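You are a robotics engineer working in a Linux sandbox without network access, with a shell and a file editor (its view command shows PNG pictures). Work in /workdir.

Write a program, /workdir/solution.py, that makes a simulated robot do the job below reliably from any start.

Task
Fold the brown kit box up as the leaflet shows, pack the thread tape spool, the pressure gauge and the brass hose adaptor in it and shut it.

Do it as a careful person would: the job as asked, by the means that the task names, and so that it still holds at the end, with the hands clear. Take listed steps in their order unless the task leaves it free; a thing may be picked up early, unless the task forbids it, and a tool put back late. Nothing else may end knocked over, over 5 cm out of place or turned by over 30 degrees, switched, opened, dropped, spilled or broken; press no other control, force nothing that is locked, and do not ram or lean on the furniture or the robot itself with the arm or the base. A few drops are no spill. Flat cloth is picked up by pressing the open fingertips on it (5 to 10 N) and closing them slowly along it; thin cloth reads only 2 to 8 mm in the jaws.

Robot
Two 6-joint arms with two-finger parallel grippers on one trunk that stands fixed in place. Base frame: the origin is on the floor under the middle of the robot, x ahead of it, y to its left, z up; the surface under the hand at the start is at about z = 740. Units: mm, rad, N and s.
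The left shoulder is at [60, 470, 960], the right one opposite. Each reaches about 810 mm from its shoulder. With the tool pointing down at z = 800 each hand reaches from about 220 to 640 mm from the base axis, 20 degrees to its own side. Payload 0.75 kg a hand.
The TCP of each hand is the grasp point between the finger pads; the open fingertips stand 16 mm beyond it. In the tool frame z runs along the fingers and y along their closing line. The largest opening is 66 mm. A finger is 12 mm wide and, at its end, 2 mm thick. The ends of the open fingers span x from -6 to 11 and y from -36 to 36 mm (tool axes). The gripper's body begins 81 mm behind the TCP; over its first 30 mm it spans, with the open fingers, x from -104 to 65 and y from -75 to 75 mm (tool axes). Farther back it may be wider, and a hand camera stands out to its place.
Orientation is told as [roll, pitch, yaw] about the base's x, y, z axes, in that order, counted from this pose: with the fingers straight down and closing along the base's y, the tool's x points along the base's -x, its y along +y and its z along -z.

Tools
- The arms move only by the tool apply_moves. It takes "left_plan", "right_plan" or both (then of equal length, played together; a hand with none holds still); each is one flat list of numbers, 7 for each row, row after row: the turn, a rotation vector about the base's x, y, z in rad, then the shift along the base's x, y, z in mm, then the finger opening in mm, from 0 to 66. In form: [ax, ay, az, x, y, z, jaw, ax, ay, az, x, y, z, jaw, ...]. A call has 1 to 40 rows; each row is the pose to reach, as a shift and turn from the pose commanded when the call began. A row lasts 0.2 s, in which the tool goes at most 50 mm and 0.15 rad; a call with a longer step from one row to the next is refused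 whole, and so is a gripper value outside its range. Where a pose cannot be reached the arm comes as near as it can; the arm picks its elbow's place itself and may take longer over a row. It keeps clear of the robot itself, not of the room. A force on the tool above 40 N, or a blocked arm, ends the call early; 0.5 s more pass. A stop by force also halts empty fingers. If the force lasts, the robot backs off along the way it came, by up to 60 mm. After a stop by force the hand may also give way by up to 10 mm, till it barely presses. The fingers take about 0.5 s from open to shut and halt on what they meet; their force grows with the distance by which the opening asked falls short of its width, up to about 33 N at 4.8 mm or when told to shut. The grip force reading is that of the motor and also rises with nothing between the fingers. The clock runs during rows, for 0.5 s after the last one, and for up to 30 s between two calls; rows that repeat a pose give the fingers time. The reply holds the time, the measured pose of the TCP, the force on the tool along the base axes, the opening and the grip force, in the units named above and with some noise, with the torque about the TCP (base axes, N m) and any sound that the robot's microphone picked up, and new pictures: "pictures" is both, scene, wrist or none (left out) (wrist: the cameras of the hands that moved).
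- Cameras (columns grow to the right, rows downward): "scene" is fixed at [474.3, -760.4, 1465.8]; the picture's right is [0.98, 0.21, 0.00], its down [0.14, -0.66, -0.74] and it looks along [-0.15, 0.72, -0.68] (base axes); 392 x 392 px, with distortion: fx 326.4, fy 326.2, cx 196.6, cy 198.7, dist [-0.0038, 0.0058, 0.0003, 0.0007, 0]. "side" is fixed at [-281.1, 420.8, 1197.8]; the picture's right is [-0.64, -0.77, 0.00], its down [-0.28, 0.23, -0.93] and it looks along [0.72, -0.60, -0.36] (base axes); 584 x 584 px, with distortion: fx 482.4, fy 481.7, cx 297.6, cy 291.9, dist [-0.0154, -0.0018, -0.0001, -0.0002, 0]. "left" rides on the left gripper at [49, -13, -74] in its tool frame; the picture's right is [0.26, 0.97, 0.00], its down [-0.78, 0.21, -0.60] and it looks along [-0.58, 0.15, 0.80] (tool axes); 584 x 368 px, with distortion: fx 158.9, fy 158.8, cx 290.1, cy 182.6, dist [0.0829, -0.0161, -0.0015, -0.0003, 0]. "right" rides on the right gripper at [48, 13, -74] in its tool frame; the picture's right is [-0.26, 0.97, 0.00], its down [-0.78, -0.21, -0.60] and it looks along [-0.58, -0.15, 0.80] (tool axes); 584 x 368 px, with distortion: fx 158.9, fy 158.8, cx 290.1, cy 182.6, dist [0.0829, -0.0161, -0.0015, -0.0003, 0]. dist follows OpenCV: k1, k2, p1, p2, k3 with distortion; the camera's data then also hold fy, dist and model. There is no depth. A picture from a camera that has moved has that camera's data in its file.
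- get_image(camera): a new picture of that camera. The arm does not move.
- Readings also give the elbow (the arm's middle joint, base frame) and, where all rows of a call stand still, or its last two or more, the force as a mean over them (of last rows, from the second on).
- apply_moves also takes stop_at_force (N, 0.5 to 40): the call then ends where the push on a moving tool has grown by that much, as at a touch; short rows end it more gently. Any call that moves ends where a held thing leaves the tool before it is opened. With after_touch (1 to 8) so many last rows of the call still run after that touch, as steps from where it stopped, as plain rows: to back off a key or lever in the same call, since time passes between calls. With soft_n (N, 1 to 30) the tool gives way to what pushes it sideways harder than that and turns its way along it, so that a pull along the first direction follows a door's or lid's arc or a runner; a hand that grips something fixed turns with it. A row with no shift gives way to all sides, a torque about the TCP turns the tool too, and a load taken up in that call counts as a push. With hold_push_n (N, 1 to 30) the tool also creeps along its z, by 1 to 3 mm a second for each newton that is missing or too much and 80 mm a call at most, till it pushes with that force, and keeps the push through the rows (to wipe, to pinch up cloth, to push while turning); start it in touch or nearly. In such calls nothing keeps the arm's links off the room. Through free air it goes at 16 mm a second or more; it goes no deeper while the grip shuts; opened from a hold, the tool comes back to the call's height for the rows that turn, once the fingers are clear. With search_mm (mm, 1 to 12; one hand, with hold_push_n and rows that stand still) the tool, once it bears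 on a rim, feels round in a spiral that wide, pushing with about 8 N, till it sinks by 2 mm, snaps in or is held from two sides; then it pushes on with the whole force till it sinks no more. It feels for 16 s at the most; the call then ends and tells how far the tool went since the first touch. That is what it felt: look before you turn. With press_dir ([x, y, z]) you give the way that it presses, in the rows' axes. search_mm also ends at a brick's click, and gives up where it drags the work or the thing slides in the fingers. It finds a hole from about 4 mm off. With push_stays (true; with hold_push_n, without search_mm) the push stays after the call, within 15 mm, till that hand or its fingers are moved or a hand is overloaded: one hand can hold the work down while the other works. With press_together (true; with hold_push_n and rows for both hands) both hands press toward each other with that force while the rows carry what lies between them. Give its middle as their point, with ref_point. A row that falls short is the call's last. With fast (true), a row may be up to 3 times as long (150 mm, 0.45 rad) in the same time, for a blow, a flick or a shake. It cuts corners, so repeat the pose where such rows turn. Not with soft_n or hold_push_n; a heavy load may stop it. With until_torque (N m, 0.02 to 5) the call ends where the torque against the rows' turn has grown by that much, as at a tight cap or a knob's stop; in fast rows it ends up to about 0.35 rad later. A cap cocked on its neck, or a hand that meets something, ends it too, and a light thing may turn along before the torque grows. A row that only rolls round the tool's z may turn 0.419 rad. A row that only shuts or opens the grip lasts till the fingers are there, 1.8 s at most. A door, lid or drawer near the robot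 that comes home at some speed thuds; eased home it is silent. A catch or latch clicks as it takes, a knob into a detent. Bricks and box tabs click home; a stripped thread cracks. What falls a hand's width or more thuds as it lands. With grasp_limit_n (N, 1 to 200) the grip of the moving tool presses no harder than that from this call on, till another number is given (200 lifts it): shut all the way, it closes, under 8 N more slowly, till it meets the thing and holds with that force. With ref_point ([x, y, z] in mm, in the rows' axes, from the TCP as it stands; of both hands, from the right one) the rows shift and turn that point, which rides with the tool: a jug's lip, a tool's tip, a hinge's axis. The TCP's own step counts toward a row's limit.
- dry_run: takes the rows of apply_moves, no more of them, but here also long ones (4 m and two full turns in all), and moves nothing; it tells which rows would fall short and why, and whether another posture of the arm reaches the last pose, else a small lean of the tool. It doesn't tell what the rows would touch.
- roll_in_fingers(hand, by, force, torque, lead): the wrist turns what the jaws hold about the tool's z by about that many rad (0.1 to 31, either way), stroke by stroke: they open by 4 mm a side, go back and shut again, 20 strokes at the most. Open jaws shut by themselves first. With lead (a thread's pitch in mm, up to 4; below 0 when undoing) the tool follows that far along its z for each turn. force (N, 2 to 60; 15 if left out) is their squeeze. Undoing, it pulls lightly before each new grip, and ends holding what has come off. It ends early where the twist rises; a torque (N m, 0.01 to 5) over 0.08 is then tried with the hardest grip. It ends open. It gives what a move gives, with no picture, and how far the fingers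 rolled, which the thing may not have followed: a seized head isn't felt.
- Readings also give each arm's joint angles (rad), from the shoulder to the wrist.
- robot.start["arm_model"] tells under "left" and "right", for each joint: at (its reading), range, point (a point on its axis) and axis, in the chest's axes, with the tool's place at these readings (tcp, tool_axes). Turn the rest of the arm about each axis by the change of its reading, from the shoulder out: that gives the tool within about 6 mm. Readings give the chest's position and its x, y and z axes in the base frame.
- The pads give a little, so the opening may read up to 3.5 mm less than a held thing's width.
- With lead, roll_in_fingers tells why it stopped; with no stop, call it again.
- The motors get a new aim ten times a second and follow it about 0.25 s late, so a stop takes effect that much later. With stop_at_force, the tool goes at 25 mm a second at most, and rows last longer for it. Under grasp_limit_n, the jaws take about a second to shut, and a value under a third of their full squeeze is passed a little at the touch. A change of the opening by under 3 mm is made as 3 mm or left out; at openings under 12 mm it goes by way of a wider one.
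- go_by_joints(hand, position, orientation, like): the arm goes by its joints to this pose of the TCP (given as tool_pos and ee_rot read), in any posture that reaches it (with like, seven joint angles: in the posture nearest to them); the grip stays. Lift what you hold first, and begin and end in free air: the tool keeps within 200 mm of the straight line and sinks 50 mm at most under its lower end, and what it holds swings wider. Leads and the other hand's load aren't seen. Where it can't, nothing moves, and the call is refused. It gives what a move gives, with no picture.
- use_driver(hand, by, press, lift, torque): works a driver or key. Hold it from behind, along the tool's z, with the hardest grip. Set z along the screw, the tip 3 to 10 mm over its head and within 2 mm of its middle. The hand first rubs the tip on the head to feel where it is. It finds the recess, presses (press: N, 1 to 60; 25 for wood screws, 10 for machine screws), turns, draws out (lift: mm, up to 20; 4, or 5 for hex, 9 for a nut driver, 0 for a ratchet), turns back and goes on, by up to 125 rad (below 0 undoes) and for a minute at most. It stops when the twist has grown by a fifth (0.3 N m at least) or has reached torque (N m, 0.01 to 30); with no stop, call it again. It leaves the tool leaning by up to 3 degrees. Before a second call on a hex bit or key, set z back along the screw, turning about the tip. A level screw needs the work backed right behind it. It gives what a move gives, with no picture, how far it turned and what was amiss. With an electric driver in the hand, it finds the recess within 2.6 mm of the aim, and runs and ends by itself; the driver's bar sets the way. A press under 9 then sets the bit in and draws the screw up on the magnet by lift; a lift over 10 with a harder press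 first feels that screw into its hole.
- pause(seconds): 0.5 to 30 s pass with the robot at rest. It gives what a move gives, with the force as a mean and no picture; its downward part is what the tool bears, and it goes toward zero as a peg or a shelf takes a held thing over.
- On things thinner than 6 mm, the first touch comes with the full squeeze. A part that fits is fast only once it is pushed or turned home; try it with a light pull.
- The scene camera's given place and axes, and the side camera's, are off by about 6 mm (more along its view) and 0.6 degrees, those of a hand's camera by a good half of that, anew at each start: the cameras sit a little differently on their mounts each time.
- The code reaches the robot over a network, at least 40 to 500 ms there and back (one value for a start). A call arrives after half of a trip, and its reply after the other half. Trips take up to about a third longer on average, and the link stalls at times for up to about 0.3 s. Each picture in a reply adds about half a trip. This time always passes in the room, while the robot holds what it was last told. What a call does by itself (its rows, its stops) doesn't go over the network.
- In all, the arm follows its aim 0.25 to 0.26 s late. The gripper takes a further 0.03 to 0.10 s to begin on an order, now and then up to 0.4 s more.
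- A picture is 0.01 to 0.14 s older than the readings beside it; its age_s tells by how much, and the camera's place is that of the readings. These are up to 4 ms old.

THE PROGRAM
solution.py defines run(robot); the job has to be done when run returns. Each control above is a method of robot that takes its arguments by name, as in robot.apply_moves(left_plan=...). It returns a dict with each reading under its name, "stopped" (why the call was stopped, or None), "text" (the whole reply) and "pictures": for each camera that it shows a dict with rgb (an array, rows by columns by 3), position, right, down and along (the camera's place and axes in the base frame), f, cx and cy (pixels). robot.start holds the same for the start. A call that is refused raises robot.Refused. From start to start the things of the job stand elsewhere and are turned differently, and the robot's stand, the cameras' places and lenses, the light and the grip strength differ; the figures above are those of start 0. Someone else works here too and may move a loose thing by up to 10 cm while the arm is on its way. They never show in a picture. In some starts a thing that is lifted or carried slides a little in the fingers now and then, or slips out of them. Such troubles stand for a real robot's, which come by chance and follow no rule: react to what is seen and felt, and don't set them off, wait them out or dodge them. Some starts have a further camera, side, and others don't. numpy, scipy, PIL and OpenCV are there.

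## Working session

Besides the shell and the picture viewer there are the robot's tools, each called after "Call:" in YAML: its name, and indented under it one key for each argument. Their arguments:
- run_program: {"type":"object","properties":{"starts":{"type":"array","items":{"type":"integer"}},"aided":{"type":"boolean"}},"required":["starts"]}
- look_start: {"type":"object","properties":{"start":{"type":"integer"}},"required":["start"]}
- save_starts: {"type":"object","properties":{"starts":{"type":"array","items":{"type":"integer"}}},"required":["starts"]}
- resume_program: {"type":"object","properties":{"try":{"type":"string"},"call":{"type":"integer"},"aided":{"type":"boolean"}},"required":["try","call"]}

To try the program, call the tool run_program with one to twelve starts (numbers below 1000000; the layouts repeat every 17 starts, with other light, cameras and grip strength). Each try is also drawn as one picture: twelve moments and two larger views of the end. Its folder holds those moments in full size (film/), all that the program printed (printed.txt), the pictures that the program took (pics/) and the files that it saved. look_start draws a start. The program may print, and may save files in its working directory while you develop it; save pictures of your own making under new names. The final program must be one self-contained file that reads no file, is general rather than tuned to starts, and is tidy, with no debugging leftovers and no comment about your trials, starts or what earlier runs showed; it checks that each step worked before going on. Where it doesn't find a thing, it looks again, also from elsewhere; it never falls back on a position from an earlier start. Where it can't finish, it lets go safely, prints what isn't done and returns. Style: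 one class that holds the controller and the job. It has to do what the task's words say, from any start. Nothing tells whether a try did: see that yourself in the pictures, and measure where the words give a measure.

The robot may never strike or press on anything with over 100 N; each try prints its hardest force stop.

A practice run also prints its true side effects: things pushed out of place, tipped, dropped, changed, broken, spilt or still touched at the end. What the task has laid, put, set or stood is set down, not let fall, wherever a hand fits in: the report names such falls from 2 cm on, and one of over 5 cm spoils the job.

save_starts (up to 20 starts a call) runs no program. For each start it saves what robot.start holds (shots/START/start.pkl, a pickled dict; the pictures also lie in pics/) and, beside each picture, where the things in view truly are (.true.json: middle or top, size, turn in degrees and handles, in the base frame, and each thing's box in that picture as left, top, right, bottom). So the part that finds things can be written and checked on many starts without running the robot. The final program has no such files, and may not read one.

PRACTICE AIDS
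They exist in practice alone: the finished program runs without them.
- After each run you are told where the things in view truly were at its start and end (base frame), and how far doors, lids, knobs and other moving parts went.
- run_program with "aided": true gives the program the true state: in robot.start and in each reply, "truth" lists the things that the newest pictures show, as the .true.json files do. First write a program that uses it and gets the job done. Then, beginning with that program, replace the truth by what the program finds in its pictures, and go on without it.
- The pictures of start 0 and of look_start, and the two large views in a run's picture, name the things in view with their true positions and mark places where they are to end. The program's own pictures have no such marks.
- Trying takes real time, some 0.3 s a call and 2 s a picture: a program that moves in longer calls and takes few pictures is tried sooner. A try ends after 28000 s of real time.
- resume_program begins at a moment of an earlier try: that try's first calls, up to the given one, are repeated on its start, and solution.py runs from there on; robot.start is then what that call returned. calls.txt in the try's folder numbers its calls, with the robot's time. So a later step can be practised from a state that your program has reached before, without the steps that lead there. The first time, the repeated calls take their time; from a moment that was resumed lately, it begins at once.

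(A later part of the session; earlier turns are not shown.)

```bash
cd /workdir && sed -n 471,940p part_job.py
```

```text
            stops.append((heel @ axes, tip - heel @ end, None, (aside - out) * strut + face * push))
        return [stops[0][:2]] + stops

    def pushing(self, name):
        """The ways to raise a flat panel and press it over."""
        fold = OVERFOLDS[name]
        start, way, _ = self.spot(name, fold.edge, {name: 0})
        inset = np.array(fold.further) - np.array(PANELS[name][2]) * 13
        tips = [start + way * 10, start + way * 35 + 45 * Z] + [p for p, _, _ in self.arc(name, inset, (20, 90, 120, fold.most))]
        heels = np.array([self.heel(name, a) for a in (0, 0, 20, 90, 120, fold.most)])
        axes, ends, dislike = self.pad_stances(way, (7, 13))
        return track(heels @ axes[:, None], tips - apply(heels, ends[:, None]), PUSH_JAW, dislike)._replace(push=-LIFT_PUSHES[0] * way)

    def overfold(self, name):
        """Raise a flat panel by its edge and press it so far over that it springs back to where it is to stand."""
        fold = OVERFOLDS[name]
        hand, _, axes = self.hold_for(self.pushing(name), fold.spots, 22)
        start, way, _ = self.spot(name, fold.edge, {name: 0})
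        end = self.pad_end(axes, way)
        self.approach(hand, axes, start + way * 14 + Z * (self.spot(name, fold.edge)[0][2] - TABLE + 30) - end, PUSH_JAW)
        ears = [ear for ear in HINGES if PANELS[ear][0] == name]
        for push in LIFT_PUSHES:
            if self.folds()[name] > 9:
                break
            held = self.lift(hand, name, fold.edge, name, 46, end, (push, 9, fold.crease))
            self.expect(name, 17 * held, 3)
            shots = [self.shot(hand, self.reading)]
            self.fit(shots)
            self.measure(shots, name, np.arange(0, 61, 4.0), ears)
            self.probe(hand, 'rest', False)
        if self.folds()[name] <= 9:
            self.let_go(self.holder)
            return False
        self.press_over(hand, name, axes, end)
        for ear in ears:
            self.expect(ear, -30, 10)
        return self.stands(name)

    def press_over(self, hand, name, axes, end):
        """Get the pad under a raised panel, press it over until the finger's place tells that it is far enough, and leave."""
        fold, way = OVERFOLDS[name], self.spot(name, (0, 0), {name: 0})[1]
        harder = self.pressed[name] = self.pressed.get(name, -1) + 1
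        goal, first = fold.most + 3 * harder, min(self.folds()[name], 60) * .8
        stops = self.push_stops(name, fold.further, axes, end, first, goal - 22 * (not fold.dwell), fold.crease, fold.pry * (1 + harder / 8))
        self.move(hand, [(None, stops[0][1] + way * 15)], 10)
        self.expect(name, fold.rest, 6)
        self.move(hand, stops, 7, free=False, rest=2)
        self.probe(hand, 'pressed')
        if (self.pose(hand)[1] - stops[-1][1])[2] < -10:
            raise RuntimeError(f'the {name} was not under the finger')
        (hinge, axis), pad = self.frames()[name][2:], stops[-1][0] @ axes.T @ end
        for _ in range(4):
            if fold.dwell:
                self.wait(1.5)
            reach = self.pose(hand)[1] + pad - hinge
            missing = goal - np.degrees(np.arctan2(reach[2], reach @ way))
            self.note('angle', goal - missing)
            if missing < 3:
                break
            swing = turn(axis * np.radians(min(missing, 14)) * (not fold.pry))
            self.move(hand, [(None, hinge + swing @ (self.pose(hand, self.aim[hand])[1] + pad - hinge) - pad, None,
                              swing @ self.load[hand] + .3 * fold.pry * unit(self.load[hand]))], 4, free=False, rest=2)
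        if fold.dwell:
            self.wait(fold.dwell)
        self.probe(hand, 'dwelt')
        stops, back = [], np.linspace(fold.most - 20, fold.most * .45, 4)
        for angle, (point, _, face) in zip(back, self.arc(name, np.array(fold.further) - np.array(PANELS[name][2]) * 13, back)):
            heel = self.heel(name, angle)
            stops.append((heel @ axes, point - face * 6 - heel @ end, None, np.zeros(3)))
        self.move(hand, stops + [(None, stops[-1][1] + 40 * Z)], 12)

    def ear_poses(self, name, angles):
        """How the tool may pinch an ear from above as that turns through some angles: axes, fingertips, dislike."""
        side, sign = PANELS[name][0], int(name[-1] + '1')
        options = [(lean, flip) for lean in (-16, -8, 0, 8, 16) for flip in (1, -1)]
        grasps = np.array([about(2, np.radians(lean)) @ np.c_[Y * flip * -sign, Z * flip, -sign * X] for lean, flip in options])
        folds = [{name: a, side: 88} for a in angles]
        return (np.array([self.frames(f)[name][0] for f in folds]) @ grasps[:, None],
                np.array([self.spot(name, (sign * 118.5, PANELS[name][2][1] * 101.3), f)[0] for f in folds]),
                np.array([(lean / 20) ** 2 for lean, _ in options]))

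    def turning(self, name):
        axes, tips, dislike = self.ear_poses(name, np.r_[self.folds()[name], np.linspace(self.folds()[name], 148, 6)])
        return track(axes, tips + np.eye(7)[0, :, None] * Z * 45, 20, dislike)

    def fold_ear(self, name):
        """Pinch an ear and turn it about its crease, far enough that it stays across the box."""
        hand, index, axes = self.hold_for(self.turning(name), EAR_SPOTS, 12)
        self.approach(hand, axes, self.ear_poses(name, [self.folds()[name]])[1][0] + 45 * Z, 40)
        axes, tips, _ = self.ear_poses(name, np.linspace(self.folds()[name], 148, 15))
        self.move(hand, [(axes[index, 0], tips[0])], 12)
        self.move(hand, [(None, None, 12), (None, None, 0), (), ()] + list(zip(axes[index], tips)), 10, free=False, rest=2)
        self.probe(hand, 'turned')
        self.wait(5)
        axes, tips, _ = self.ear_poses(name, [130, 110, 95, 86])
        self.expect(name, 87, 6)
        self.move(hand, list(zip(axes[index], tips)) + [(None, None, 30), (), (), (None, tips[-1] + 45 * Z)], 12)
        return self.stands(name)

    def tilt(self, angle):
        """The turn by which a tool comes to point further toward the lid."""
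        return turn(self.box()[0][:, 0] * np.radians(angle))

    def fold_front(self):
        """Raise the front wall, roll the inner wall over the ears and press its tabs home."""
        course = ((10, -167, 3), (10, -192, 48), (38, -186, 10), (38, -66, 88), (30, -47, 42), (20, -47, 29), (0, -56, 12))
        way = -self.box()[0][:, 1]
        axes, _, dislike = self.pad_stances(way, (0,))
        ways = track(np.array([self.tilt(lean) for lean, _, _ in course]) @ axes[:, None],
                     [self.at(0, y, z) for _, y, z in course], 36, dislike)._replace(push=-11 * way, alone=1)
        hand, _, steep = self.hold_for(ways, FRONT_SPOTS, 21, 3.5)
        axes, self.heard = self.tilt(-10) @ steep, ''
        if self.folds()['front'] < 35:
            end = self.pad_end(steep, -self.box()[0][:, 1])
            self.approach(hand, steep, self.at(0, -184, 55) - end, PUSH_JAW)
            if not any(self.folds()['front'] > 8 or self.lift_front(hand, end, push - 3) for push in LIFT_PUSHES):
                self.let_go(self.holder)
                return False
            self.raise_front(hand, axes)
        else:
            self.close_front(hand, axes)
        self.roll_inner(hand, axes)
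        self.pinch_front(hand, axes)
        return self.front_is_locked()

    def front_is_locked(self):
        """Whether the tabs have clicked and the front wall is seen to stand by itself."""
        if 'click' in self.heard:
            for name, angle in (('front', 89), ('top', 80), ('inner', 99)):
                self.expect(name, angle, 3)
        angle = self.inspect('front', np.arange(0, 110, 5.0), ('top',))
        if angle < 80:
            self.heard = ''
            for name in ('top', 'inner'):
                self.expect(name, 50 * (angle > 35), 8)
        return 'click' in self.heard

    def lift_front(self, hand, end, push):
        """Raise the front wall, with the inner wall on it, until it stays clear of the table."""
        held = self.lift(hand, 'inner', (0, -171.9), 'front', 46, end, (push, 7, 2))
        self.expect('front', 13 if held else 3, 4)
        shots = [self.shot(hand, self.reading)]
        self.fit(shots)
        self.measure(shots, 'front', np.arange(0, 31, 3.0), ('top', 'inner'))
        self.probe(hand, 'rest', False)
        return self.folds()['front'] > 8 - 3 * held

    def raise_front(self, hand, axes):
        """With the back of the far finger under the inner wall's edge, swing the front wall up against the ears."""
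        tool, slope, across = self.tilt(38) @ axes, self.tilt(38 - 23) @ -Z, self.tilt(38) @ self.box()[0][:, 1]
        stops = [(tool, self.at(0, -195, 40), 0), (None, self.at(0, -188, 12))]
        for i, angle in enumerate(np.linspace(self.folds()['front'], 88, 12)):
            point, out, face = self.spot('inner', (0, -171.9), {'front': angle, 'top': 7 * bool(i), 'inner': 5 * bool(i)})
            jaw = np.interp(angle, (50, 88), (0, 56))
            tip = point - face * HALF + (slope if slope @ face < 0 else -out) * np.clip(point[2] - TABLE - 7, 0, 19)
            stops.append((None, tip - across * (2 + jaw / 2), jaw, (face * 2.6 - out * np.interp(angle, (35, 75), (4, 0))) * bool(i)))
        self.move(hand, stops[:2], 14)
        self.move(hand, stops[2:], 7, free=False, rest=0)
        self.expect('front', 88, 3)
        self.probe(hand, 'front up')

    def close_front(self, hand, axes):
        """Push a front wall whose inner wall is already bent up against the ears with the near finger."""
        tool = self.tilt(38) @ axes
        end, stops = self.pad_end(tool, -self.box()[0][:, 1], 66), []
        self.approach(hand, tool, self.at(0, -140, 85) - end, 66)
        for angle in np.linspace(min(self.folds()['front'], 80) - 12, 91, 7):
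            point, _, face = self.spot('front', (0, -102), {'front': angle})
            stops.append((None, point - face * HALF - end, None, face * np.interp(angle, (45, 90), (0, 6.5)) * bool(stops)))
        self.move(hand, stops, 7, free=False, rest=0)
        self.expect('front', 90, 3)
        self.probe(hand, 'front up')

    def roll_inner(self, hand, axes):
        """Bend the inner wall over the ears with the far finger while the near one comes to back the front wall."""
        back, first, stops = self.box()[0][:, 1], min(self.folds()['top'] + self.folds()['inner'] + 12, 102), []
        for total in np.linspace(first, 114, int((114 - first) / 12) + 2):
            top, lean = min(total * .8, 94), np.interp(total, (45, 90, 114), (38, 29, 20))
            chain, tool, across = {'front': 90.5, 'top': top, 'inner': total - top}, self.tilt(lean) @ axes, self.tilt(lean) @ back
            tip = self.behind('inner', (0, np.interp(total, (45, 90), (-154, -158))), chain,
                              self.finger_skin(tool, 0, [np.sign(tool[:, 1] @ back)]))
            backed = max(first > 50, np.interp(total, (50, 105), (0, 1)))
            jaw = min(56, (tip - self.at(0, -68, 0)) @ back / (across @ back) + 28 * (1 - backed))
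            push = [np.interp(total, (10, 50, 90, 114), row) for row in ((5, 7.5, 7.5, 7), (-1, 0, 1.5, 1.5), (0, 0, 2 * backed, 3))]
            _, out, face = self.spot('inner', (0, 0), chain)
            stops.append((tool, tip - across * jaw / 2, jaw, push @ np.array([face, out, back])))
        for name, angle in (('front', 50), ('top', 48), ('inner', 20)):
            self.expect(name, angle, 6)
        self.move(hand, stops + [(None, None, None, back - 6 * Z)], 4, free=False)
        self.probe(hand, 'rolled')

    def pinch_front(self, hand, axes):
        """Squeeze the inner wall against the front wall, high enough for its tabs to clear the base, and stroke it down."""
        def astride(lean, jaw, push):
            return self.tilt(lean) @ axes, self.at(0, -68, 21) + self.tilt(lean) @ back * max(jaw, 8) / 2, jaw, -push * Z

        back, holder = self.box()[0][:, 1], self.holder
        self.let_go(holder)
        self.move(holder, [(None, self.pose(holder)[1] + 60 * back + 25 * Z)])
        self.probe(hand, 'alone')
        self.move(hand, [astride(13, 40, 5), astride(6, 34, 4)], 3, free=False, rest=0)
        self.probe(hand, 'straight')
        self.expect('inner', 48, 8)
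        self.move(hand, [astride(0, 24, 3), astride(0, 0, 2)], 3, free=False)
        self.wait(2)
        self.probe(hand, 'pinched')
        for push in (13, 23):
            if self.reading[hand + '_opening'] > 11.5:
                self.move(hand, [(None, self.pose(hand)[1], None, -push * Z)], free=False, rest=8)
                self.probe(hand, 'eased')
        for limit in (16, 11, 7):
            if 'click' not in self.heard:
                self.move(hand, [(None, self.pose(hand)[1] - 3 * Z, None, -24 * Z)], free=False, rest=5, grasp_limit_n=limit)
                self.probe(hand, 'pushed')
        self.move(hand, [(None, self.pose(hand)[1], 24, np.zeros(3)), (), ()], free=False, grasp_limit_n=200)
        self.move(hand, [(None, self.pose(hand)[1] - 6 * back, 66), (), (), (None, self.at(0, -72, 110))], 12)
        self.loosen(5, .04)

    # ---- the lid --------------------------------------------------------------------------

    def cradle(self, axes, back, lid, jaw):
        """Where the fingertips go to have one on the lid and the other behind the back wall."""
        point, out, face = self.spot('lid', (0, 162.7), {'back': back, 'lid': lid})
        return point - face * (HALF + .5) - axes[:, 1] * np.sign(axes[:, 1] @ out) * (jaw / 2 + 1)

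    def flap_poses(self, axes, totals):
        """The tool's axes and fingertips as they pinch the flap while the lid is turned up by some angles."""
        return [(self.tilt(self.folds()['flap'] + total - 48) @ axes, self.spot('flap', (0, 266), self.lid_chain(total))[0]) for total in totals]

    def shut_lid(self):
        """Swing the back wall and the lid up, tuck the flap in behind the inner wall and press the lid home."""
        options = [(aside, roll) for aside in range(-24, 25, 8) for roll in (0, 180)]
        dislike = np.array([(aside / 18) ** 2 for aside, _ in options])
        rear, fore = (self.box()[0] @ np.array([leaning(toward, lean, roll) @ about(1, np.radians(aside)) for aside, roll in options])
                      for toward, lean in ((-90, 42), (90, 50)))
        poses = [(rear, self.at(0, y, z)) for y, z in ((280, 5), (90, 150), (48, 55), (46, 32))]
        tools, tips = zip(*poses, *self.flap_poses(rear, (0, 48) if self.folds()['back'] < 8 else ()))
        hand, rear, fore, index, other = self.team_up(track(np.stack(tools, 1), tips, 30, dislike),
                                                      track(fore, [self.at(0, y, z) for y, z in ((-66, 53), (-108, 125), (-27, 59))], 8, dislike))
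        front, axes = OTHER[hand], rear.axes[index, 0]
        self.approach(front, fore.axes[other, 0], self.at(0, -84, 85), 8)
        self.move(front, [(None, self.at(0, -68, 62))])
        self.holder = front
        self.move(front, [(None, self.at(0, -65.5, 51)), (None, None, None, -14 * Z)], 4, free=False)
        if self.folds()['back'] < 8:
            self.raise_lid(hand, axes)
        self.bring_lid(hand, axes)
        self.holder = None
        self.move(front, [(None, self.at(0, -68, 55), None, np.zeros(3)), (None, self.at(0, -105, 65), 0)], 12, rest=0)
        self.tuck_flap(hand, front, axes)
        return self.lid_is_shut()

    def lid_is_shut(self):
        """Look at the box from beside the lid and take the lid to stand as the picture bears out best."""
        states = [{'back': back, 'lid': lid, 'flap': 86 if lid > 85 else self.folds()['flap'] if back < 40 else 58} for back, lid in (
            (88, 93), (88, 82), (88, 70), (88, 56), (88, 42), (50, 50), (50, 38), (50, 26), (50, 12), (36, 3), (24, 1), (13, 1), (0, 0))]
        known, scores = [], np.zeros(len(states))
        for sight in ((-.7, .3, -1), (.7, .3, -1), (0, .7, -1)):
            shot = self.look_at(np.array([self.at(*corner) for corner in grid((-80, 80), (-70, 120), (0, 80))]), known,
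                                (260, 330), unit(self.box()[0] @ sight))
            self.loosen(4, .03)
            state, doubt, fits = self.state.copy(), self.doubt.copy(), []
            for i, folds in enumerate(states):
                self.state, self.doubt = state.copy(), doubt.copy()
                for name, angle in folds.items():
                    self.expect(name, angle, 2)
                self.fit([shot], (10, 5, 2.5))
                borne, denied = self.evidence([shot])
                scores[i] += borne - 2 * denied
                fits.append((self.state, self.doubt))
            self.state, self.doubt = fits[scores.argmax()]
            self.note('lid', scores, self.true_folds())
            self.watch_box([shot])
            if len(known) > 1 and abs(scores[0] - scores[1:].max()) > 6:
                break
        return scores.argmax() == 0

    @staticmethod
    def lid_chain(total):
        """How the creases of back wall and lid share a turn."""
        lid = max(total - 90, min(total * .28, 12))
        return {'back': total - lid, 'lid': lid}

    def raise_lid(self, hand, axes):
        """Pinch the flap and turn the lid up by it, far enough that it stays clear of the table."""
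        tool, tip = self.flap_poses(axes, [0])[0]
        self.approach(hand, tool, tip - 50 * tool[:, 2], 28)
        poses = self.flap_poses(axes, (*range(0, 53, 4), 44, 36, 28, 22))
        self.move(hand, poses[:1], 10)
        self.move(hand, [(None, None, 12), (None, None, 0), (), ()], free=False)
        self.probe(hand, 'pinched')
        self.expect('back', 17, 5)
        self.move(hand, poses, 12, free=False)
        self.probe(hand, 'lifted')
        tool, tip = poses[-1]
        self.move(hand, [(None, None, 36), (), (), (None, tip - 45 * tool[:, 2])], 12, pictures='wrist')
        self.loosen(3, .02)
        self.measure([self.shot(hand, self.reading)], 'back', np.arange(0, 37, 3.0), ('lid', 'flap', 'wing+', 'wing-'))
        self.probe(hand, 'rest', False)
        if self.folds()['back'] < 8:
            raise RuntimeError('the lid did not come up')

    def bring_lid(self, hand, axes):
        """Get behind the raised lid and push it on until the open fingers cradle it half shut."""
        first, stops = int(min(self.folds()['back'] + self.folds()['lid'] - 8, 100)), []
        for total in (*range(first, 105, 10), 110):
            face = self.spot('lid', (0, 228), self.lid_chain(total))[2]
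            y = np.interp(total, (10, 40, 80, 110), (234, 224, 215, 175))
            stops.append((axes, self.behind('lid', (0, y), self.lid_chain(total), self.finger_skin(axes)), None,
                          face * 280 / (y - 117.7 + 51 * (total < 95))))
        away = self.box()[0] @ [0, 1, .1]
        self.approach(hand, axes, stops[0][1] + 55 * away, 0)
        for name, angle in (('back', 50), ('lid', 12)):
            self.expect(name, max(angle, self.folds()[name]), 6)
        self.move(hand, [(None, stops[0][1])] + stops, 12, free=False)
        self.probe(hand, 'up')
        self.move(hand, [(axes, self.cradle(axes, 90, lid, jaw), jaw, self.spot('lid', (0, 0), {'back': 90, 'lid': lid})[2] * force)
                         for lid, jaw, force in ((28, 20, 5), (38, 45, 6), (48, 57, 6), (58, 57, 6))]
                  + [(None, None, None, -6 * Z)], 10, free=False)
        self.probe(hand, 'cradle')
        if (self.pose(hand)[1] - self.pose(hand, self.aim[hand])[1])[2] > 6:
            raise RuntimeError('the lid is blocked')
        for name, angle in (('back', 90), ('lid', 59), ('flap', self.folds()['flap'])):
            self.expect(name, angle, 3)

    def tuck_flap(self, hand, front, axes):
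        """With one hand on the lid, bend the flap in with the other and lower both until it is behind the inner wall."""
        def on_flap(back, lid, flap, off):
            point, _, face = self.spot('flap', (0, 267.6), {'back': back, 'lid': lid, 'flap': flap})
            return point - face * (HALF + 1 + off), face

        self.move(front, [(None, self.at(0, -110, 125))], 12, pictures='wrist')
        self.loosen(2, .01)
        self.fit([self.shot(front, self.reading)])
        self.probe(front, 'over flap', False)
        way, tool = self.box()[0][:, 1], self.pose(front, self.aim[front])[0]
        start = [self.folds()[name] for name in ('back', 'lid', 'flap')]
        self.move(front, [(None, on_flap(*start, 14)[0])], 12)
        rows = {hand: [], front: []}
        course = np.array([(*start, 0, 5), (88, 61, 80, 4, 5), (88, 65, 108, 9, 5), (88, 78, 104, 9, 8)])
        for back, lid, flap, push, press in np.concatenate([np.linspace(a, b, 7)[1:] for a, b in zip(course, course[1:])]):
            tip, face = on_flap(back, lid, flap, 0)
            rows[front].append((self.joints_for(front, tool, tip), 0, face * push))
            rows[hand].append((self.joints_for(hand, axes, self.cradle(axes, back, lid, 57)), 57, -press * Z - .6 * push * (face @ way) * way))
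        self.play(rows, free=False, rest=2)
        self.probe(front, 'in')
        tip = self.pose(front)[1]
        self.play({front: self.rows_along(front, [(None, tip - way * 5, None, np.zeros(3)), (None, tip - way * 50 + Z * 12)], 5),
                   hand: [(self.aim[hand], 57, -8 * Z)]}, free=False)
        self.probe(front, 'out')
        self.move(hand, [(axes, self.cradle(axes, 89, 84, 57), 57, -11 * Z)], 4, free=False, pictures='wrist')
        self.probe(hand, '84')
        self.move(front, [(None, self.at(0, -80, 90)), (None, self.at(0, -45, 85))], 12)
        self.move(front, [(None, self.at(0, -42, 66), None, -2 * Z), (None, self.at(0, -42, 53), None, -4 * Z)], 3, free=False, rest=2)
        self.probe(front, 'home')
        self.move(hand, [(None, None, None, np.zeros(3)), (None, self.at(0, 75, 110))], 10, free=False)
        self.move(front, [(None, None, None, np.zeros(3)), (None, self.at(0, -60, 115))], 10)
        self.loosen(6, .04)

    # ---- the job --------------------------------------------------------------------------

    def survey(self):
        """Find the leaflet, the blank, the table's edges and the parts, and calibrate the arms on the blank."""
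        self.calibrate_mounts()
        shots = [self.shot(camera, self.robot.start) for camera in self.fixed]
        self.find_leaflet(shots)
        for hand in HANDS:
            self.park(hand)
        shots += [self.shot(camera) for camera in self.fixed]
        place, agreement = self.find_box(shots, [420, 100, 0], (180, 340, np.pi), (20, 20, np.pi / 24))
        for spot in ((400, 150), (400, -150)):
            if agreement < .4:
                shots.append(self.look_at(placed(ring(150, 0), (*spot, 0)), [], (380, 450)))
                place, agreement = self.find_box(shots, [420, 100, 0], (180, 340, np.pi), (20, 20, np.pi / 24))
        if agreement < .4:
            raise RuntimeError('the blank is not to be seen')
        self.believe(place)
        self.fit(shots[-len(self.fixed):])
        self.find_leaflet(shots)
        known = []
        for hand in HANDS:
            for _ in range(3):
                shots.append(self.look_at(self.footprint(self.place()), known, (230, 330, 450), hands=[hand]))
                self.fit(shots[-1:], (30, 18, 10, 5, 2.5, 2))
                self.note('tour', hand, self.evidence(shots[-1:]), self.place())
            self.park(hand)
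        self.find_table(shots)
        for name in PARTS:
            self.seek_part(name)

    def recover(self):
        """Back both hands off, leaving what they hold, and find the box and the parts again."""
        self.holder = None
        self.play({hand: self.rows_along(hand, [(*self.pose(hand), None, np.zeros(3))], 10) for hand in HANDS}, free=False)
        for hand in HANDS:
            axes, tip = self.pose(hand)
            if tip[2] < TABLE + 120:
                jaw = min(66, max(self.jaw[hand], self.reading[hand + '_opening'] + 12))
                back = tip - axes[:, 2] * 30
                self.move(hand, [(axes, tip, jaw), (), (), (None, back),
                                 (None, back + 55 * Z + 20 * unit(tip - self.pose(OTHER[hand])[1]))], 10, grasp_limit_n=200)
        for hand in HANDS:
            self.park(hand)
        shots = [self.shot(camera) for camera in self.fixed]
        place, agreement = self.find_box(shots, self.place(), (130, 130, .65), (14, 14, .08))
        if agreement < .5 * len(shots):
            place, agreement = max((place, agreement), self.find_box(shots, [420, 50, 0], (200, 400, np.pi), (20, 20, np.pi / 24)),
                                   key=lambda found: found[1])
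        if agreement > .3:
            self.believe(place)
            self.fit(shots)
        self.watch_box([self.look_at(self.footprint(self.place()), [], (290, 380))])
        for name in PARTS:
            if name not in self.packed:
                self.seek_part(name)

    def repeat(self, what, step, check, *details):
        """Do a step until it has worked; after any trouble set things straight and check how far it got."""
        if what in self.done: return  # dev
        trouble = False
        for _ in range(7):
            try:
                if trouble:
                    self.recover()
                if trouble and check and check(*details) or step(*details):
                    self.done.append(what)
                    self.note('DONE', what)
                    self.keep(what)
                    return
                trouble = False
                self.note('AGAIN', what)
            except (RuntimeError, self.robot.Refused) as error:
                print(f'While trying to {what}: {error}.')
                trouble = True
        raise RuntimeError(f'could not {what}')

    def in_turn(self, names, ways, spots, step):
        """Fold some panels, each time the one that is easiest to get at, and see that the first ones have stayed so."""
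        left = list(names)
        left = [name for name in left if f'fold the {name}' not in self.done]  # dev
        name = names[-1]  # dev
        while left:
            name = min(left, key=lambda n: self.plan_team(ways(n), self.holding(spots(n), ways(n).push))[0])
            self.repeat(f'fold the {name}', step, self.stands, name)
            left.remove(name)
        for other in names:
            if other != name:
                self.repeat(f'keep the {other} up', lambda n: self.stands(n) or step(n), None, other)

    def work(self):
        self.repeat('find the things', lambda: self.survey() or True, None)
        self.in_turn(('side-', 'side+'), self.pushing, lambda name: OVERFOLDS[name].spots, self.overfold)
        self.in_turn([name for name in HINGES if 'ear' in name], self.turning, lambda name: EAR_SPOTS, self.fold_ear)
        self.repeat('lock the front wall', self.fold_front, self.front_is_locked)
        self.repeat('fold the flap', self.overfold, self.stands, 'flap')
        self.in_turn(('wing-', 'wing+'), self.pushing, lambda name: OVERFOLDS[name].spots, self.overfold)
        for name in PARTS:
            self.repeat(f'pack the {name}', self.pack, None, name)
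        self.repeat('shut the lid', self.shut_lid, self.lid_is_shut)
        for hand in HANDS:
            self.park(hand)
```

```bash
cd /workdir && cat part_vision.py; cat mk.sh; cat mock.py; cat lg.sh; cat ed.py
```

```text
    # ---- the box as a model ---------------------------------------------------------------

    def box(self, state=None):
        """Axes and origin of the box frame."""
        x, y, yaw = (self.state if state is None else state)[SLOT['box']]
        return about(2, yaw), np.array([x, y, TABLE + HALF])

    def place(self):
        return self.state[SLOT['box']].copy()

    def folds(self, state=None):
        return dict(zip(HINGES, (self.state if state is None else state)[SLOT['folds']]))

    def expect(self, name, angle, spread):
        """Set what a crease is believed to stand at."""
        i = SLOT['folds'].start + HINGES.index(name)
        self.state[i] = angle
        self.doubt[i, :] = self.doubt[:, i] = 0
        self.doubt[i, i] = spread ** 2

    def loosen(self, shift, swing):
        """The box has been touched and may have slid."""
        self.doubt[SLOT['box'], SLOT['box']] += np.diag([shift, shift, swing]) ** 2

    def frames(self, folds=None, state=None):
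        """For each panel: how its flat coordinates map to the room, and its crease (point, axis)."""
        folds = {**self.folds(state), **(folds or {})}
        out = {'base': (*self.box(state), np.zeros(3), np.zeros(3))}
        for name in HINGES:
            parent, point, way, _ = PANELS[name]
            axes, origin = out[parent][:2]
            point, axis = np.array([*point, 0.0]), np.array([way[1], -way[0], 0.0])
            fold = turn(axis * np.radians(folds[name]))
            out[name] = (axes @ fold, origin + axes @ (point - fold @ point), origin + axes @ point, axes @ axis)
        return out

    @staticmethod
    def rim(frames, pitch=3.5):
        """Points along the panels' outlines, with outward and face normals and the panel's number."""
        points, outward, faces, owner = [], [], [], []
        for i, name in enumerate(NAMES):
            axes, origin = frames[name][:2]
            corners = np.array([(*c, 0) for c in PANELS[name][3]], float)
            for a, b in zip(corners, np.roll(corners, -1, 0)):
                length = np.linalg.norm(b - a)
                count = max(1, int((length - 3) / pitch))
                along = 2 + (length - 4) * (np.arange(count) + .5) / count
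                points.append((a + along[:, None] * (b - a) / length) @ axes.T + origin)
                outward.append(np.tile(axes @ np.cross(b - a, Z) / length, (count, 1)))
                faces.append(np.tile(axes[:, 2], (count, 1)))
                owner.append(np.full(count, i))
        return tuple(np.concatenate(v) for v in (points, outward, faces, owner))

    @staticmethod
    def hits(frames, eye, points):
        """Per panel, at what share of the way from the eye to each point the ray meets it."""
        out = np.full((len(NAMES), len(points)), np.inf)
        for i, name in enumerate(NAMES):
            axes, origin = frames[name][:2]
            start, ray = (eye - origin) @ axes, (points - eye) @ axes
            share = -start[2] / np.where(abs(ray[:, 2]) < 1e-9, 1e-9, ray[:, 2])
            spot = start[:2] + ray[:, :2] * share[:, None]
            corners = np.array(PANELS[name][3], float)
            normals = (np.roll(corners, -1, 0) - corners)[:, ::-1] * [1, -1]
            inside = (spot @ normals.T < (corners * normals).sum(1)).all(1) & (share > 0)
            out[i, inside] = share[inside]
        return out

    # ---- seeing ---------------------------------------------------------------------------

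    def shot(self, camera, reply=None):
        """A picture, with the joints that it was taken at."""
        reply = reply or self.robot.get_image(camera=camera)
        picture = dict(reply['pictures'][camera], camera=camera)
        red, green, blue = np.moveaxis(picture['rgb'].astype(np.float32), -1, 0)
        mat = (green > red * 1.2) & (green > blue) & (green > 50)
        if mat.mean() > (.3 if camera in self.balance else .01):
            self.balance[camera] = MAT / np.median(picture['rgb'][mat], 0)
        picture['image'] = (picture['rgb'] * self.balance.get(camera, 1.0)).astype(np.float32)
        u, _, v = np.linalg.svd(np.array([picture['right'], picture['down'], picture['along']]).T)
        picture['axes'], picture['eye'] = u @ v, np.array(picture['position'], float)
        picture['q'] = {h: self.joints(h) for h in HANDS}
        picture['jaws'] = {h: self.reading[h + '_opening'] for h in HANDS}
        return picture

    def view(self, shot, state=None):
        """The shot with its camera's place as now estimated."""
        state, camera = self.state if state is None else state, shot['camera']
        if camera in HANDS:
            axes, tip = self.pose(camera, shot['q'][camera], state)
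            return dict(shot, axes=axes @ self.mount[camera][0], eye=tip + axes @ self.mount[camera][1])
        error = state[SLOT[camera]]
        return dict(shot, axes=turn(error[3:]) @ shot['axes'], eye=shot['eye'] + error[:3])

    def calibrate_mounts(self):
        """Find where each hand camera sits from the outline of its own fingers."""
        shots = {h: [self.shot(h, self.robot.start)] for h in HANDS}
        for jaw in (40, 15):
            self.play({h: [(self.aim[h], jaw, self.load[h])] for h in HANDS}, rest=3, free=False, pictures='wrist')
            for hand in HANDS:
                shots[hand].append(self.shot(hand, self.reading))
        for hand in HANDS:
            axes, tcp = self.read_pose(hand)
            told = axes.T @ shots[hand][-1]['axes'], (shots[hand][-1]['eye'] - tcp) @ axes - TIP
            self.mount[hand] = self.fit_mount(shots[hand], *told)

    def fit_mount(self, shots, axes, eye):
        def moved(shot, x):
            return dict(shot, axes=turn(x[:3]) @ axes, eye=eye + x[3:])

        def misses(x):
            return np.concatenate([((project(moved(s, x), p) - m) * n).sum(1) for s, p, m, n in found])

        x, steps = np.zeros(6), np.diag([1e-4] * 3 + [1e-2] * 3)
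        prior = np.diag([.004] * 3 + [3.5] * 3) ** 2
        for reach in (22, 14, 8, 4, 2):
            found = [(s, *self.finger_edges(moved(s, x), reach)) for s in shots]
            for _ in range(4):
                miss = misses(x)
                J = np.array([(misses(x + step) - miss) / step.sum() for step in steps]).T
                sigma = max(.4, reach / 5)
                weight = 1 / (sigma ** 2 + miss ** 2) / 3
                x = x - np.linalg.solve(J.T @ (J * weight[:, None]) + np.linalg.inv(prior),
                                        J.T @ (weight * miss) + np.linalg.solve(prior, x))
        return turn(x[:3]) @ axes, eye + x[3:]

    @staticmethod
    def finger_edges(view, reach):
        a, b, a_up, b_up = np.array([[9.2, .5, 16.2], [-.6, .1, 15.2], [15, 14.5, -14], [-11.3, 3, -14]]) - TIP
        lines = [(p, q, t) for p, q, ts in ((a, b, np.linspace(.2, .8, 6)), (a, a_up, np.linspace(.08, 1, 14)),
                                            (b, b_up, np.linspace(.08, 1, 14))) for t in ts]
        pad, flip = Y * view['jaws'][view['camera']] / 2, np.array([1, -1, 1])
        points, along, middle = (np.r_[v, v * flip] for v in (
            np.array([p + (q - p) * t + pad for p, q, t in lines]), np.array([unit(q - p) for p, q, _ in lines]),
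            np.tile((a + b + a_up + b_up) / 4 + pad, (len(lines), 1))))
        pixels = project(view, points)
        normal = unit((project(view, points + along) - pixels)[:, ::-1] * [-1, 1])
        normal *= np.sign(((pixels - project(view, middle)) * normal).sum(1))[:, None]
        offsets = np.arange(-reach - 1.5, reach + 1.51, .5)
        grey = sample(view['rgb'].mean(2).astype(np.float32), pixels[:, None] + normal[:, None] * offsets[:, None])
        slope = (grey[:, 4:] - grey[:, :-4])[:, 1:-1]
        score = slope * (grey[:, :-6] < 65)
        best = np.clip(score.argmax(1), 1, score.shape[1] - 2)
        good = score[np.arange(len(best)), best] > 20
        found = pixels + normal * (offsets[3:-3][best] + peak(slope, best) / 2)[:, None]
        return points[good], found[good], normal[good]

    def outline(self, view, frames, pitch=3.5):
        """The model's edges that a view shows: points, the way out across them, their panel, and if no card lies behind."""
        points, outward, faces, owner = self.rim(frames, pitch)
        sight = view['eye'] - points
        points = points + faces * (np.sign((sight * faces).sum(1)) * HALF * ((sight * outward).sum(1) < 0))[:, None]
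        along = np.cross(outward, faces)
        across = unit(np.cross(along, sight))
        across *= np.sign((across * outward).sum(1))[:, None]
        beyond = np.min([self.hits(frames, view['eye'], points + across * d) for d in (2.5, 5)], 0)
        clear = np.array([abs((points - frames[name][1]) @ frames[name][0][:, 2]) > 6 for name in NAMES])
        keep = (np.isinf(beyond) | (beyond > 1) & clear).all(0)
        pixels = project(view, points)
        normal = unit((project(view, points + along) - pixels)[:, ::-1] * [-1, 1])
        normal *= np.sign(((project(view, points + across) - pixels) * normal).sum(1))[:, None]
        return tuple(v[keep] for v in (points, across, pixels, normal, owner, np.isinf(beyond).all(0)))

    def card_edges(self, view, frames, reach):
        """Model points on the box's silhouette and where the picture shows card meeting the mat near them."""
        points, _, pixels, normal, owner, free = self.outline(view, frames)
        offsets = np.arange(-reach - 3, reach + 3.01, .5)
        strip = sample(view['image'], pixels[:, None] + normal[:, None] * offsets[:, None])
        stuff, signal = colours(strip), strip[..., 0] - .6 * strip[..., 1]
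        slope = signal[:, 4:-8] - signal[:, 8:-4]
        score = slope * (stuff['card'][:, :-12] & stuff['mat'][:, 12:])
        best = np.clip(score.argmax(1), 1, score.shape[1] - 2)
        good = free & (score[np.arange(len(best)), best] > 10)
        found = pixels + normal * (offsets[6:-6][best] + peak(slope, best) / 2)[:, None]
        return points[good], found[good], normal[good], owner[good]

    def evidence(self, shots, folds=None, names=NAMES, width=3.0):
        """How many points along some panels' edges the shots bear out, and how many they contradict."""
        frames, votes = self.frames(folds), []
        for view in map(self.view, shots):
            _, _, pixels, normal, owner, free = self.outline(view, frames, 5)
            own = np.isin(owner, [NAMES.index(name) for name in names])
            for offset in (width * .6, width):
                sides = sample(view['image'], pixels[:, None] + normal[:, None] * [[-offset], [offset]])
                card, mat = (colours(sides)[k].T for k in ('card', 'mat'))
                contrast = abs(np.diff(np.log(sides.sum(2) + 20))[:, 0])
                votes.append(np.select([mat[0], ~card[0], mat[1], ~card[1], free],
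                                       [-1, 0, 1, 0, -1], np.clip(contrast * 6 - .5, -.5, 1)) * own / 2)
        votes = np.concatenate(votes)
        return votes[votes > 0].sum(), -votes[votes < 0].sum()

    def edge_equations(self, shot, state, frames, reach):
        """The misses of the model's edges in a shot (pixels) and how they change with the state."""
        view = self.view(shot, state)
        points, found, normal, owner = self.card_edges(view, frames, reach)
        pixels = project(view, points)
        pull = np.stack([((project(view, points + e * .01) - pixels) * normal).sum(1) * 100 for e in (X, Y, Z)], 1)
        J = np.zeros((len(points), len(state)))
        for key in (shot['camera'], shot['camera'] + ' here'):
            for i in range(len(state))[SLOT.get(key, slice(0))]:
                nudged = self.view(shot, state + np.eye(len(state))[i] * 1e-4)
                swing, shift = turn_of(nudged['axes'] @ view['axes'].T), nudged['eye'] - view['eye']
                J[:, i] = -(pull * (shift + np.cross(swing, points - view['eye']))).sum(1) * 1e4
        J[:, SLOT['box']] = np.c_[pull[:, :2], np.cross(points - frames['base'][1], pull)[:, 2]]
        for i, name in enumerate(NAMES):
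            own = owner == i
            while name != 'base':
                point, axis = frames[name][2:]
                J[own, SLOT['folds'].start + HINGES.index(name)] = np.radians(
                    np.cross(points[own] - point, pull[own]) @ axis)
                name = PANELS[name][0]
        return ((pixels - found) * normal).sum(1), J

    def fit(self, shots, reaches=(14, 8, 4, 2.5, 2)):
        """Update the whole estimate from shots of one moment; gives the number of edge points that agree."""
        for shot in shots:
            hand = shot['camera']
            if hand in HANDS:
                q, here = shot['q'][hand], SLOT[hand + ' here']
                keep = np.exp(-np.linalg.norm((q - self.looked_from.get(hand, q)) * [2, 2, 2, 1, 1, 1]) / 1.2)
                self.state[here] *= keep
                self.doubt[here, :] *= keep
                self.doubt[:, here] *= keep
                self.doubt[here, here] += np.diag(SPREAD[here] ** 2 * (1.02 - keep ** 2))
                self.looked_from[hand] = q
        prior, state = np.linalg.inv(self.doubt), self.state.copy()
        for reach in reaches:
            frames = self.frames(state=state)
            miss, J = (np.concatenate(v) for v in zip(*[
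                self.edge_equations(s, state, frames, reach if s['camera'] in HANDS else max(2, reach / 2.5))
                for s in shots]))
            change = np.zeros(len(state))
            for _ in range(5):
                weight = 1 / (max(.4, reach / 5) ** 2 + (miss + J @ change) ** 2) / 6
                total = J.T @ (J * weight[:, None]) + prior
                change = -np.linalg.solve(total, J.T @ (weight * miss) + prior @ (state - self.state))
            state += change
        agree = int((abs(miss + J @ change) < 1).sum())
        if agree >= 30:
            self.state, self.doubt = state, np.linalg.inv(total)
        return agree

    def measure(self, shots, name, angles, along=()):
        """Take a crease to stand at the angle that the edges of its panel, and of some along with it, bear out best.

        Gives False, and changes nothing, where the shots leave the angle open.
        """
        def score(angle):
            return np.subtract(*self.evidence(shots, {name: angle}, (name, *along)))

        scores = np.array([score(a) - abs(a - self.folds()[name]) / 30 for a in angles])
        best = angles[scores.argmax()]
        margin = scores.max() - scores[abs(angles - best) > 13].max(initial=0)
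        self.note('measure', name, best, scores.max(), margin, self.true_folds().get(name))
        if margin < 2.5:
            return False
        near = best + np.arange(-6, 6.1)
        weights = np.exp([score(a) - scores.max() for a in near])
        self.expect(name, near @ weights / weights.sum(), 2)
        self.fit(shots, (3, 2))
        return True

    @staticmethod
    def layer(view, plus, minus=None):
        """A picture that is 1 on one stuff, -1 on another and 0 elsewhere."""
        stuff = colours(view['image'])
        return cv2.blur(stuff[plus].astype(np.float32) - stuff.get(minus, 0), (2, 2) if view['camera'] in HANDS else (1, 1))

    def find_box(self, shots, middle, span, step):
        """Search for the box, folded as it is believed to be, by its silhouette; gives its place and how well that agrees."""
        axes, origin = self.box()
        shapes = []
        for view in map(self.view, shots):
            points, across, _, _, _, free = self.outline(view, self.frames(), 16)
            sight = points - view['eye']
            level = unit(across - sight * across[:, 2:] / sight[:, 2:])
            sides = [(points + level * d - origin)[free] @ axes + HALF * Z for d in (-step[0] / 2, step[0] / 2)]
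            shapes.append((view, self.layer(view, 'card', 'mat'), *sides))

        def score(places):
            return sum(sign * sample(layer, project(view, placed(points, places))).mean(1) / 2
                       for view, layer, *sides in shapes for sign, points in zip((1, -1), sides))

        return best_place(score, middle, span, step)

    def believe(self, place):
        """Take the box to be at about a place."""
        self.state[SLOT['box']] = place
        self.doubt[SLOT['box'], :] = self.doubt[:, SLOT['box']] = 0
        self.loosen(8, .05)

    def find_leaflet(self, shots):
        """Put the leaflet's board among the obstacles."""
        def board(across, up):
            spots = grid(across, up)
            return np.c_[spots[:, 0] * LEAFLET[0], spots[:, 1] * LEAFLET[2], spots[:, 1] * LEAFLET[1]]

        face = board(np.linspace(-.94, .94, 10), (.04, .3, .6, .9))
        around = np.r_[board((-1.1, 1.1), (.1, .3, .6, .9)), board(np.linspace(-.9, .9, 10), [0]) - 16 * Y]
        views = [(view, self.layer(view, 'white', 'mat')) for view in map(self.view, shots)]

        def score(places):
            return sum(sign * sample(layer, project(view, placed(points, places))).mean(1)
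                       for view, layer in views for sign, points in ((1, face), (-.7, around)))

        place, agreement = best_place(score, [600, 100, -1.2], (250, 400, 1.1), (20, 25, .1))
        if agreement > .4:
            self.obstacles = placed(board(np.linspace(-1, 1, 22), np.linspace(0, 1, 14)), place)

    def find_table(self, shots):
        """The table's edges, as the hull of the patch of mat and card that the box lies on."""
        xs, ys = np.arange(100, 850, 5.0), np.arange(-650, 750, 5.0)
        cells = grid(xs, ys, [TABLE]).reshape(len(xs), len(ys), 3)
        seen = np.any([sample(self.layer(view, 'mat'), project(view, cells)) > .6 for view in map(self.view, shots)], 0)
        seen = cv2.morphologyEx(seen.astype(np.uint8), cv2.MORPH_OPEN, np.ones((3, 3), np.uint8))
        rim = self.rim(self.frames())[0][:, :2]
        linked = cv2.dilate(seen, np.ones((5, 5), np.uint8))
        cv2.fillConvexPoly(linked, ((rim[ConvexHull(rim).vertices] - cells[0, 0, :2]) / 5)[:, ::-1].astype(np.int32), 1)
        labels = cv2.connectedComponents(linked)[1]
        own = labels == labels[tuple(((self.box()[1] - cells[0, 0])[:2] / 5).astype(int))]
        self.edges = ConvexHull(np.r_[cells[own & (seen > 0), :2], rim]).equations

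    def inside_table(self, points):
        """How far inside the table's edges some points lie."""
        return -(points[..., :2] @ self.edges[:, :2].T + self.edges[:, 2]).max(-1)

    def find_part(self, name, shots, middle, span, step):
        """The place (x, y, yaw) near a middle where the shots show a part best, and how well they do (about 0 to 1)."""
        radius, height, _, colour, rings = PARTS[name]
        tests = []
        for view in map(self.view, shots):
            ground = self.layer(view, 'mat') + self.layer(view, 'card')
            sight = unit(np.r_[middle[:2], TABLE] - view['eye'])
            side, around = unit(np.cross(sight, Z)), ring(1, 0, 16)[:, :2]
            way, flat = around @ [side, np.cross(side, sight)], around @ [side, np.cross(Z, side)]
            edge = flat * radius + Z * height * (flat @ sight > 0)[:, None]
            gap = max(1.5, 1.3 * np.linalg.norm(np.r_[middle[:2], TABLE] - view['eye']) / view['f'])
            tests += [(view, ground, edge + way * gap, .3), (view, ground, edge - way * gap, -.3)]
            tests += [(view, self.layer(view, colour), ring(r, height), .7 / len(rings)) for r in rings]
            if name == 'gauge':
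                tests += [(view, self.layer(view, 'red') + self.layer(view, 'white'), ring(radius + 3, height), -.6)]
            if name == 'adaptor':
                tests += [(view, self.layer(view, 'white'), ring(radius + 3, height), -1.5)]

        def score(places):
            return (sum(weight * sample(layer, project(view, placed(points, places))).mean(1) for view, layer, points, weight in tests)
                    - (self.inside_table(places) < 0) * 9)

        place, agreement = best_place(score, np.r_[middle[:2], 0], (*span, 0), (step, step, 1))
        if name == 'gauge':
            stem, yaws = grid((26, 30, 34), (-2, 2), [height / 2]), np.arange(72) * np.pi / 36
            brass = sum(sample(self.layer(view, 'brass'), project(view, placed(stem, grid(place[:1], place[1:2], yaws)))).sum(1)
                        for view in map(self.view, shots))
            place[2] = np.angle((brass ** 2) @ np.exp(1j * yaws)) if brass.max() > 2 else np.nan
        return place, agreement

cd /workdir; (OMP_NUM_THREADS=1 timeout 570 python3 mock.py "$1" > m1.txt 2>&1 & OMP_NUM_THREADS=1 timeout 570 python3 mock.py "$2" > m2.txt 2>&1; wait; cat m1.txt m2.txt | cut -c1-700)
from core import *
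import tools,time,sys,traceback
np.set_printoptions(precision=1,suppress=True,linewidth=200)
N={'spool':'thread tape spool','gauge':'pressure gauge','adaptor':'brass hose adaptor'}
class R:
    Refused=KeyError
    def __init__(s,st): s.start=st
class Mock(KitBoxJob):
    verbose=False; rows=0; held=None
    def note(s,*a):
        a=[round(float(x),2) if isinstance(x,float) else x for x in a]
        if a[0]=='shift': s.log+=f' >{a[1][0]}({a[3][0]:.0f},{a[3][1]:.0f},{np.degrees(a[3][2]):.0f})'
        if a[0]=='team': s.last=a[1]
        if a[0]=='DONE' and a[1][:4] not in('find','keep'): s.log+=f' {a[1].split("the ")[1].replace("front ear","fe").replace("back ear","be")}:{s.last:.1f}'
        if a[0]=='aside': s.log+=f' [{a[1][:2]} {a[2][0]} {a[5][0]:.0f},{a[5][1]:.0f}]'
        if a[0]=='AGAIN': s.log+=' again'
        if s.verbose: print(*a)
    def probe(s,*a): pass
    def keep(s,*a): pass
    def joints(s,h): return s.aim[h] if hasattr(s,'aim') else super().joints(h)
    def play(s,rows,rest=1,**k):
        s.rows+=max(map(len,rows.values()))+rest+2.5
        for h,own in rows.items():
            for q,j,f in own:
                if (q<Q_LOW).any() or (q>Q_HIGH).any(): traceback.print_stack(limit=4); raise RuntimeError(f'cannot reach {q}')
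            s.aim[h],s.jaw[h],s.load[h]=own[-1]; s.reading[h+'_opening']=s.jaw[h]
        s.heard+='click'
    def lift(s,h,*a): KitBoxJob.lift(s,h,*a); return True
    def wait(s,t): s.rows+=5*t
    def shot(s,c,r=None): return {'camera':c}
    def fit(s,*a): return 99
    def watch_box(s,*a): pass
    def measure(s,*a): return True
    def grips(s,*a): return True
    def evidence(s,*a,**k): return 99,0
    def true_folds(s): return {}
    def find_box(s,shots,m,*a): return m,1
    def spot_part(s,n,shots,m,span): s.parts[n]=np.r_[m[:2],s.parts[n][2]]; return True
    def put(s,n,h,axes,tip):
        a0=s.pose(h)[0]; super().put(n,h,axes,tip); s.parts[n][2]+=turn_of(axes@a0.T)[2]
    def recover(s): raise KeyboardInterrupt
    def survey(s): pass
def make(k,dy=0):
    st=tools.load(k); T=tools.truth(k); d=Mock(R(st)); d.log=''
    shots=[KitBoxJob.shot(d,c,st) for c in d.fixed]
    b=T['brown kit box']; d.state[SLOT['box']]=*b['centre'][:2],np.radians(b['yaw'])
    for h in HANDS: d.mount[h]=(np.eye(3),np.array([45,-13 if h=='left' else 13,-90.]))
    d.find_leaflet(shots); d.find_table(shots)
    G=grid(np.arange(100,850,10),np.arange(-650,750,10)); G=G[d.inside_table(G)>0]
    d.edges=ConvexHull(np.r_[G,[[800,0],[650,-300],[800,500],[400,650]]+([[330,-500],[700,-500]] if k not in(3,4,6,10,11,13) else [])]).equations
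    for n,m in N.items():
        c=T.get(m,{'centre':[480,-330],'yaw':0}); d.parts[n]=np.array([*c['centre'][:2],np.radians(c['yaw']-90)*(n=='gauge')])
    for h in HANDS: d.park(h)
    return d
if __name__=='__main__':
  for k in eval(sys.argv[1]):
    t=time.time(); d=make(k); d.verbose=len(sys.argv)>2
    try: d.work()
    except (KeyboardInterrupt,RuntimeError) as e: d.log+=f' FAILED {e}'
    print(k,f'{time.time()-t:.0f}s sim {d.rows/5:.0f}s',d.log,flush=True)
# lg.sh RUN from to [width]
awk -v a=$2 -v b=$3 '{ if (match($0,/^ *\[[0-9]+\]/)) {s=substr($0,RSTART,RLENGTH); gsub(/[^0-9]/,"",s); n=s+0} if (n>=a && n<=b) print }' /workdir/runs/$1/out.txt | grep -v -E "${5:-\] (watch|tour|DONE)}" | sed -E 's/ box \([^)]*\)//; s/\.0\b//g' | cut -c1-${4:-210}
def sub(f,*pairs):
    p=f'/workdir/part_{f}.py'; s=open(p).read()
    for a,b in zip(pairs[::2],pairs[1::2]):
        assert s.count(a)==1,(s.count(a),a)
        s=s.replace(a,b)
    open(p,'w').write(s)
def between(f,a,b,new):
    p=f'/workdir/part_{f}.py'; s=open(p).read(); assert s.count(a)==1,(s.count(a),a); i=s.index(a); j=s.index(b,i) if b else len(s)
    open(p,'w').write(s[:i]+new+s[j:])
```

```bash
cd /workdir && (OMP_NUM_THREADS=1 timeout 500 python3 mock.py "[13]" v > m1.txt 2>&1 & OMP_NUM_THREADS=1 timeout 500 python3 mock.py "[16]" v > m2.txt 2>&1; wait; tail -n 25 m1.txt | cut -c1-400; echo; tail -n 25 m2.txt | cut -c1-400)
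```

```text
DONE fold the wing+
team inf None [None, None]
place [578.  -26.1   1.2] (np.float64(4.251907434180193), [array([516. ,  35.9,   1.5])]) 26
shift right [578.  -26.1   1.2] [516.   35.9   1.5]
team inf None [None, None]
place [516.   35.9   1.5] (np.float64(4.491356860408839), [array([547. ,  35.9,   1.7])]) 26
aside gauge right 3.1 [ 380.2 -122.8   -2.3] [ 560. -240.  744.]
shift left [516.   35.9   1.5] [547.   35.9   1.7]
team 2.28 right [9, 546]
angle 155.5
DONE fold the wing-
DONE keep the wing+ up
team inf None [None, None]
place [547.   35.9   1.7] (np.float64(1.5981486689122326), [array([485. , 128.9,   1.2])]) 1
team inf None [None, None]
place [547.   35.9   1.7] (np.float64(3.0657252985155887), [array([423. , -57.1,   0.2])]) 12
packers {'left': np.float64(9.792866154346829), 'right': np.float64(7.766690760102875)}
team inf None [None, None]
place [547.   35.9   1.7] (np.float64(3.0657252985155887), [array([423. , -57.1,   0.2])]) 12
shift left [547.   35.9   1.7] [423.  -57.1   0.2]
team 1.03 right [3, None]
team 1.14 right [0, None]
aside adaptor left 6.81 [360.  640.    1.6] [259.1  21.7 745.7]
While trying to pack the adaptor: the adaptor is out of reach.
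13 59s sim 686s  [ga l 380,-123] >l(392,152,40) side-:2.5 [ad l 360,640] >l(454,98,85) side+:1.0 fe+:0.8 >l(392,98,40) be+:0.6 fe-:1.2 >l(423,67,40) be-:0.9 >l(392,98,25) front wall:3.6 [sp r 621,-340] >l(578,-26,70) flap:5.5 wing+:1.1 >r(516,36,85) [ga r 560,-240] >l(547,36,100) wing-:2.3 >l(423,-57,10) [ad l 259,22] FAILED 

team 1.48 left [23, 888]
angle 155.5
DONE fold the wing+
team inf None [None, None]
place [425.4   9.7   0.6] (np.float64(5.803381036293763), [array([487.4, -21.3,   0.9])]) 26
shift right [425.4   9.7   0.6] [487.4 -21.3   0.9]
team inf None [None, None]
place [487.4 -21.3   0.9] (np.float64(5.37952701468568), [array([487.4,   9.7,   0.9])]) 26
shift left [487.4 -21.3   0.9] [487.4   9.7   0.9]
team 4.06 right [0, 1218]
angle 155.5
DONE fold the wing-
DONE keep the wing+ up
team inf None [None, None]
place [487.4   9.7   0.9] (np.float64(1.4597183134329896), [array([425.4,  71.7,   0.6])]) 1
team inf None [None, None]
place [487.4   9.7   0.9] (np.float64(1.7202183491391203), [array([425.4, -83.3,   0.3])]) 1
packers {'left': np.float64(13.45971831343299), 'right': np.float64(5.956084798374737)}
team inf None [None, None]
place [487.4   9.7   0.9] (np.float64(1.7202183491391203), [array([425.4, -83.3,   0.3])]) 1
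shift left [487.4   9.7   0.9] [425.4 -83.3   0.3]
team 0.19 right [1, None]
team 0.19 right [1, None]
While trying to pack the adaptor: the adaptor is out of reach.
16 65s sim 563s  >l(399,98,5) side+:1.4 >l(456,41,5) side-:1.7 >l(394,-21,-10) fe+:0.5 >r(363,10,5) be+:0.6 >l(425,10,35) fe-:0.8 be-:0.7 front wall:2.8 flap:4.2 wing+:1.5 >r(487,-21,50) >l(487,10,50) wing-:4.1 >l(425,-83,20) FAILED 
```

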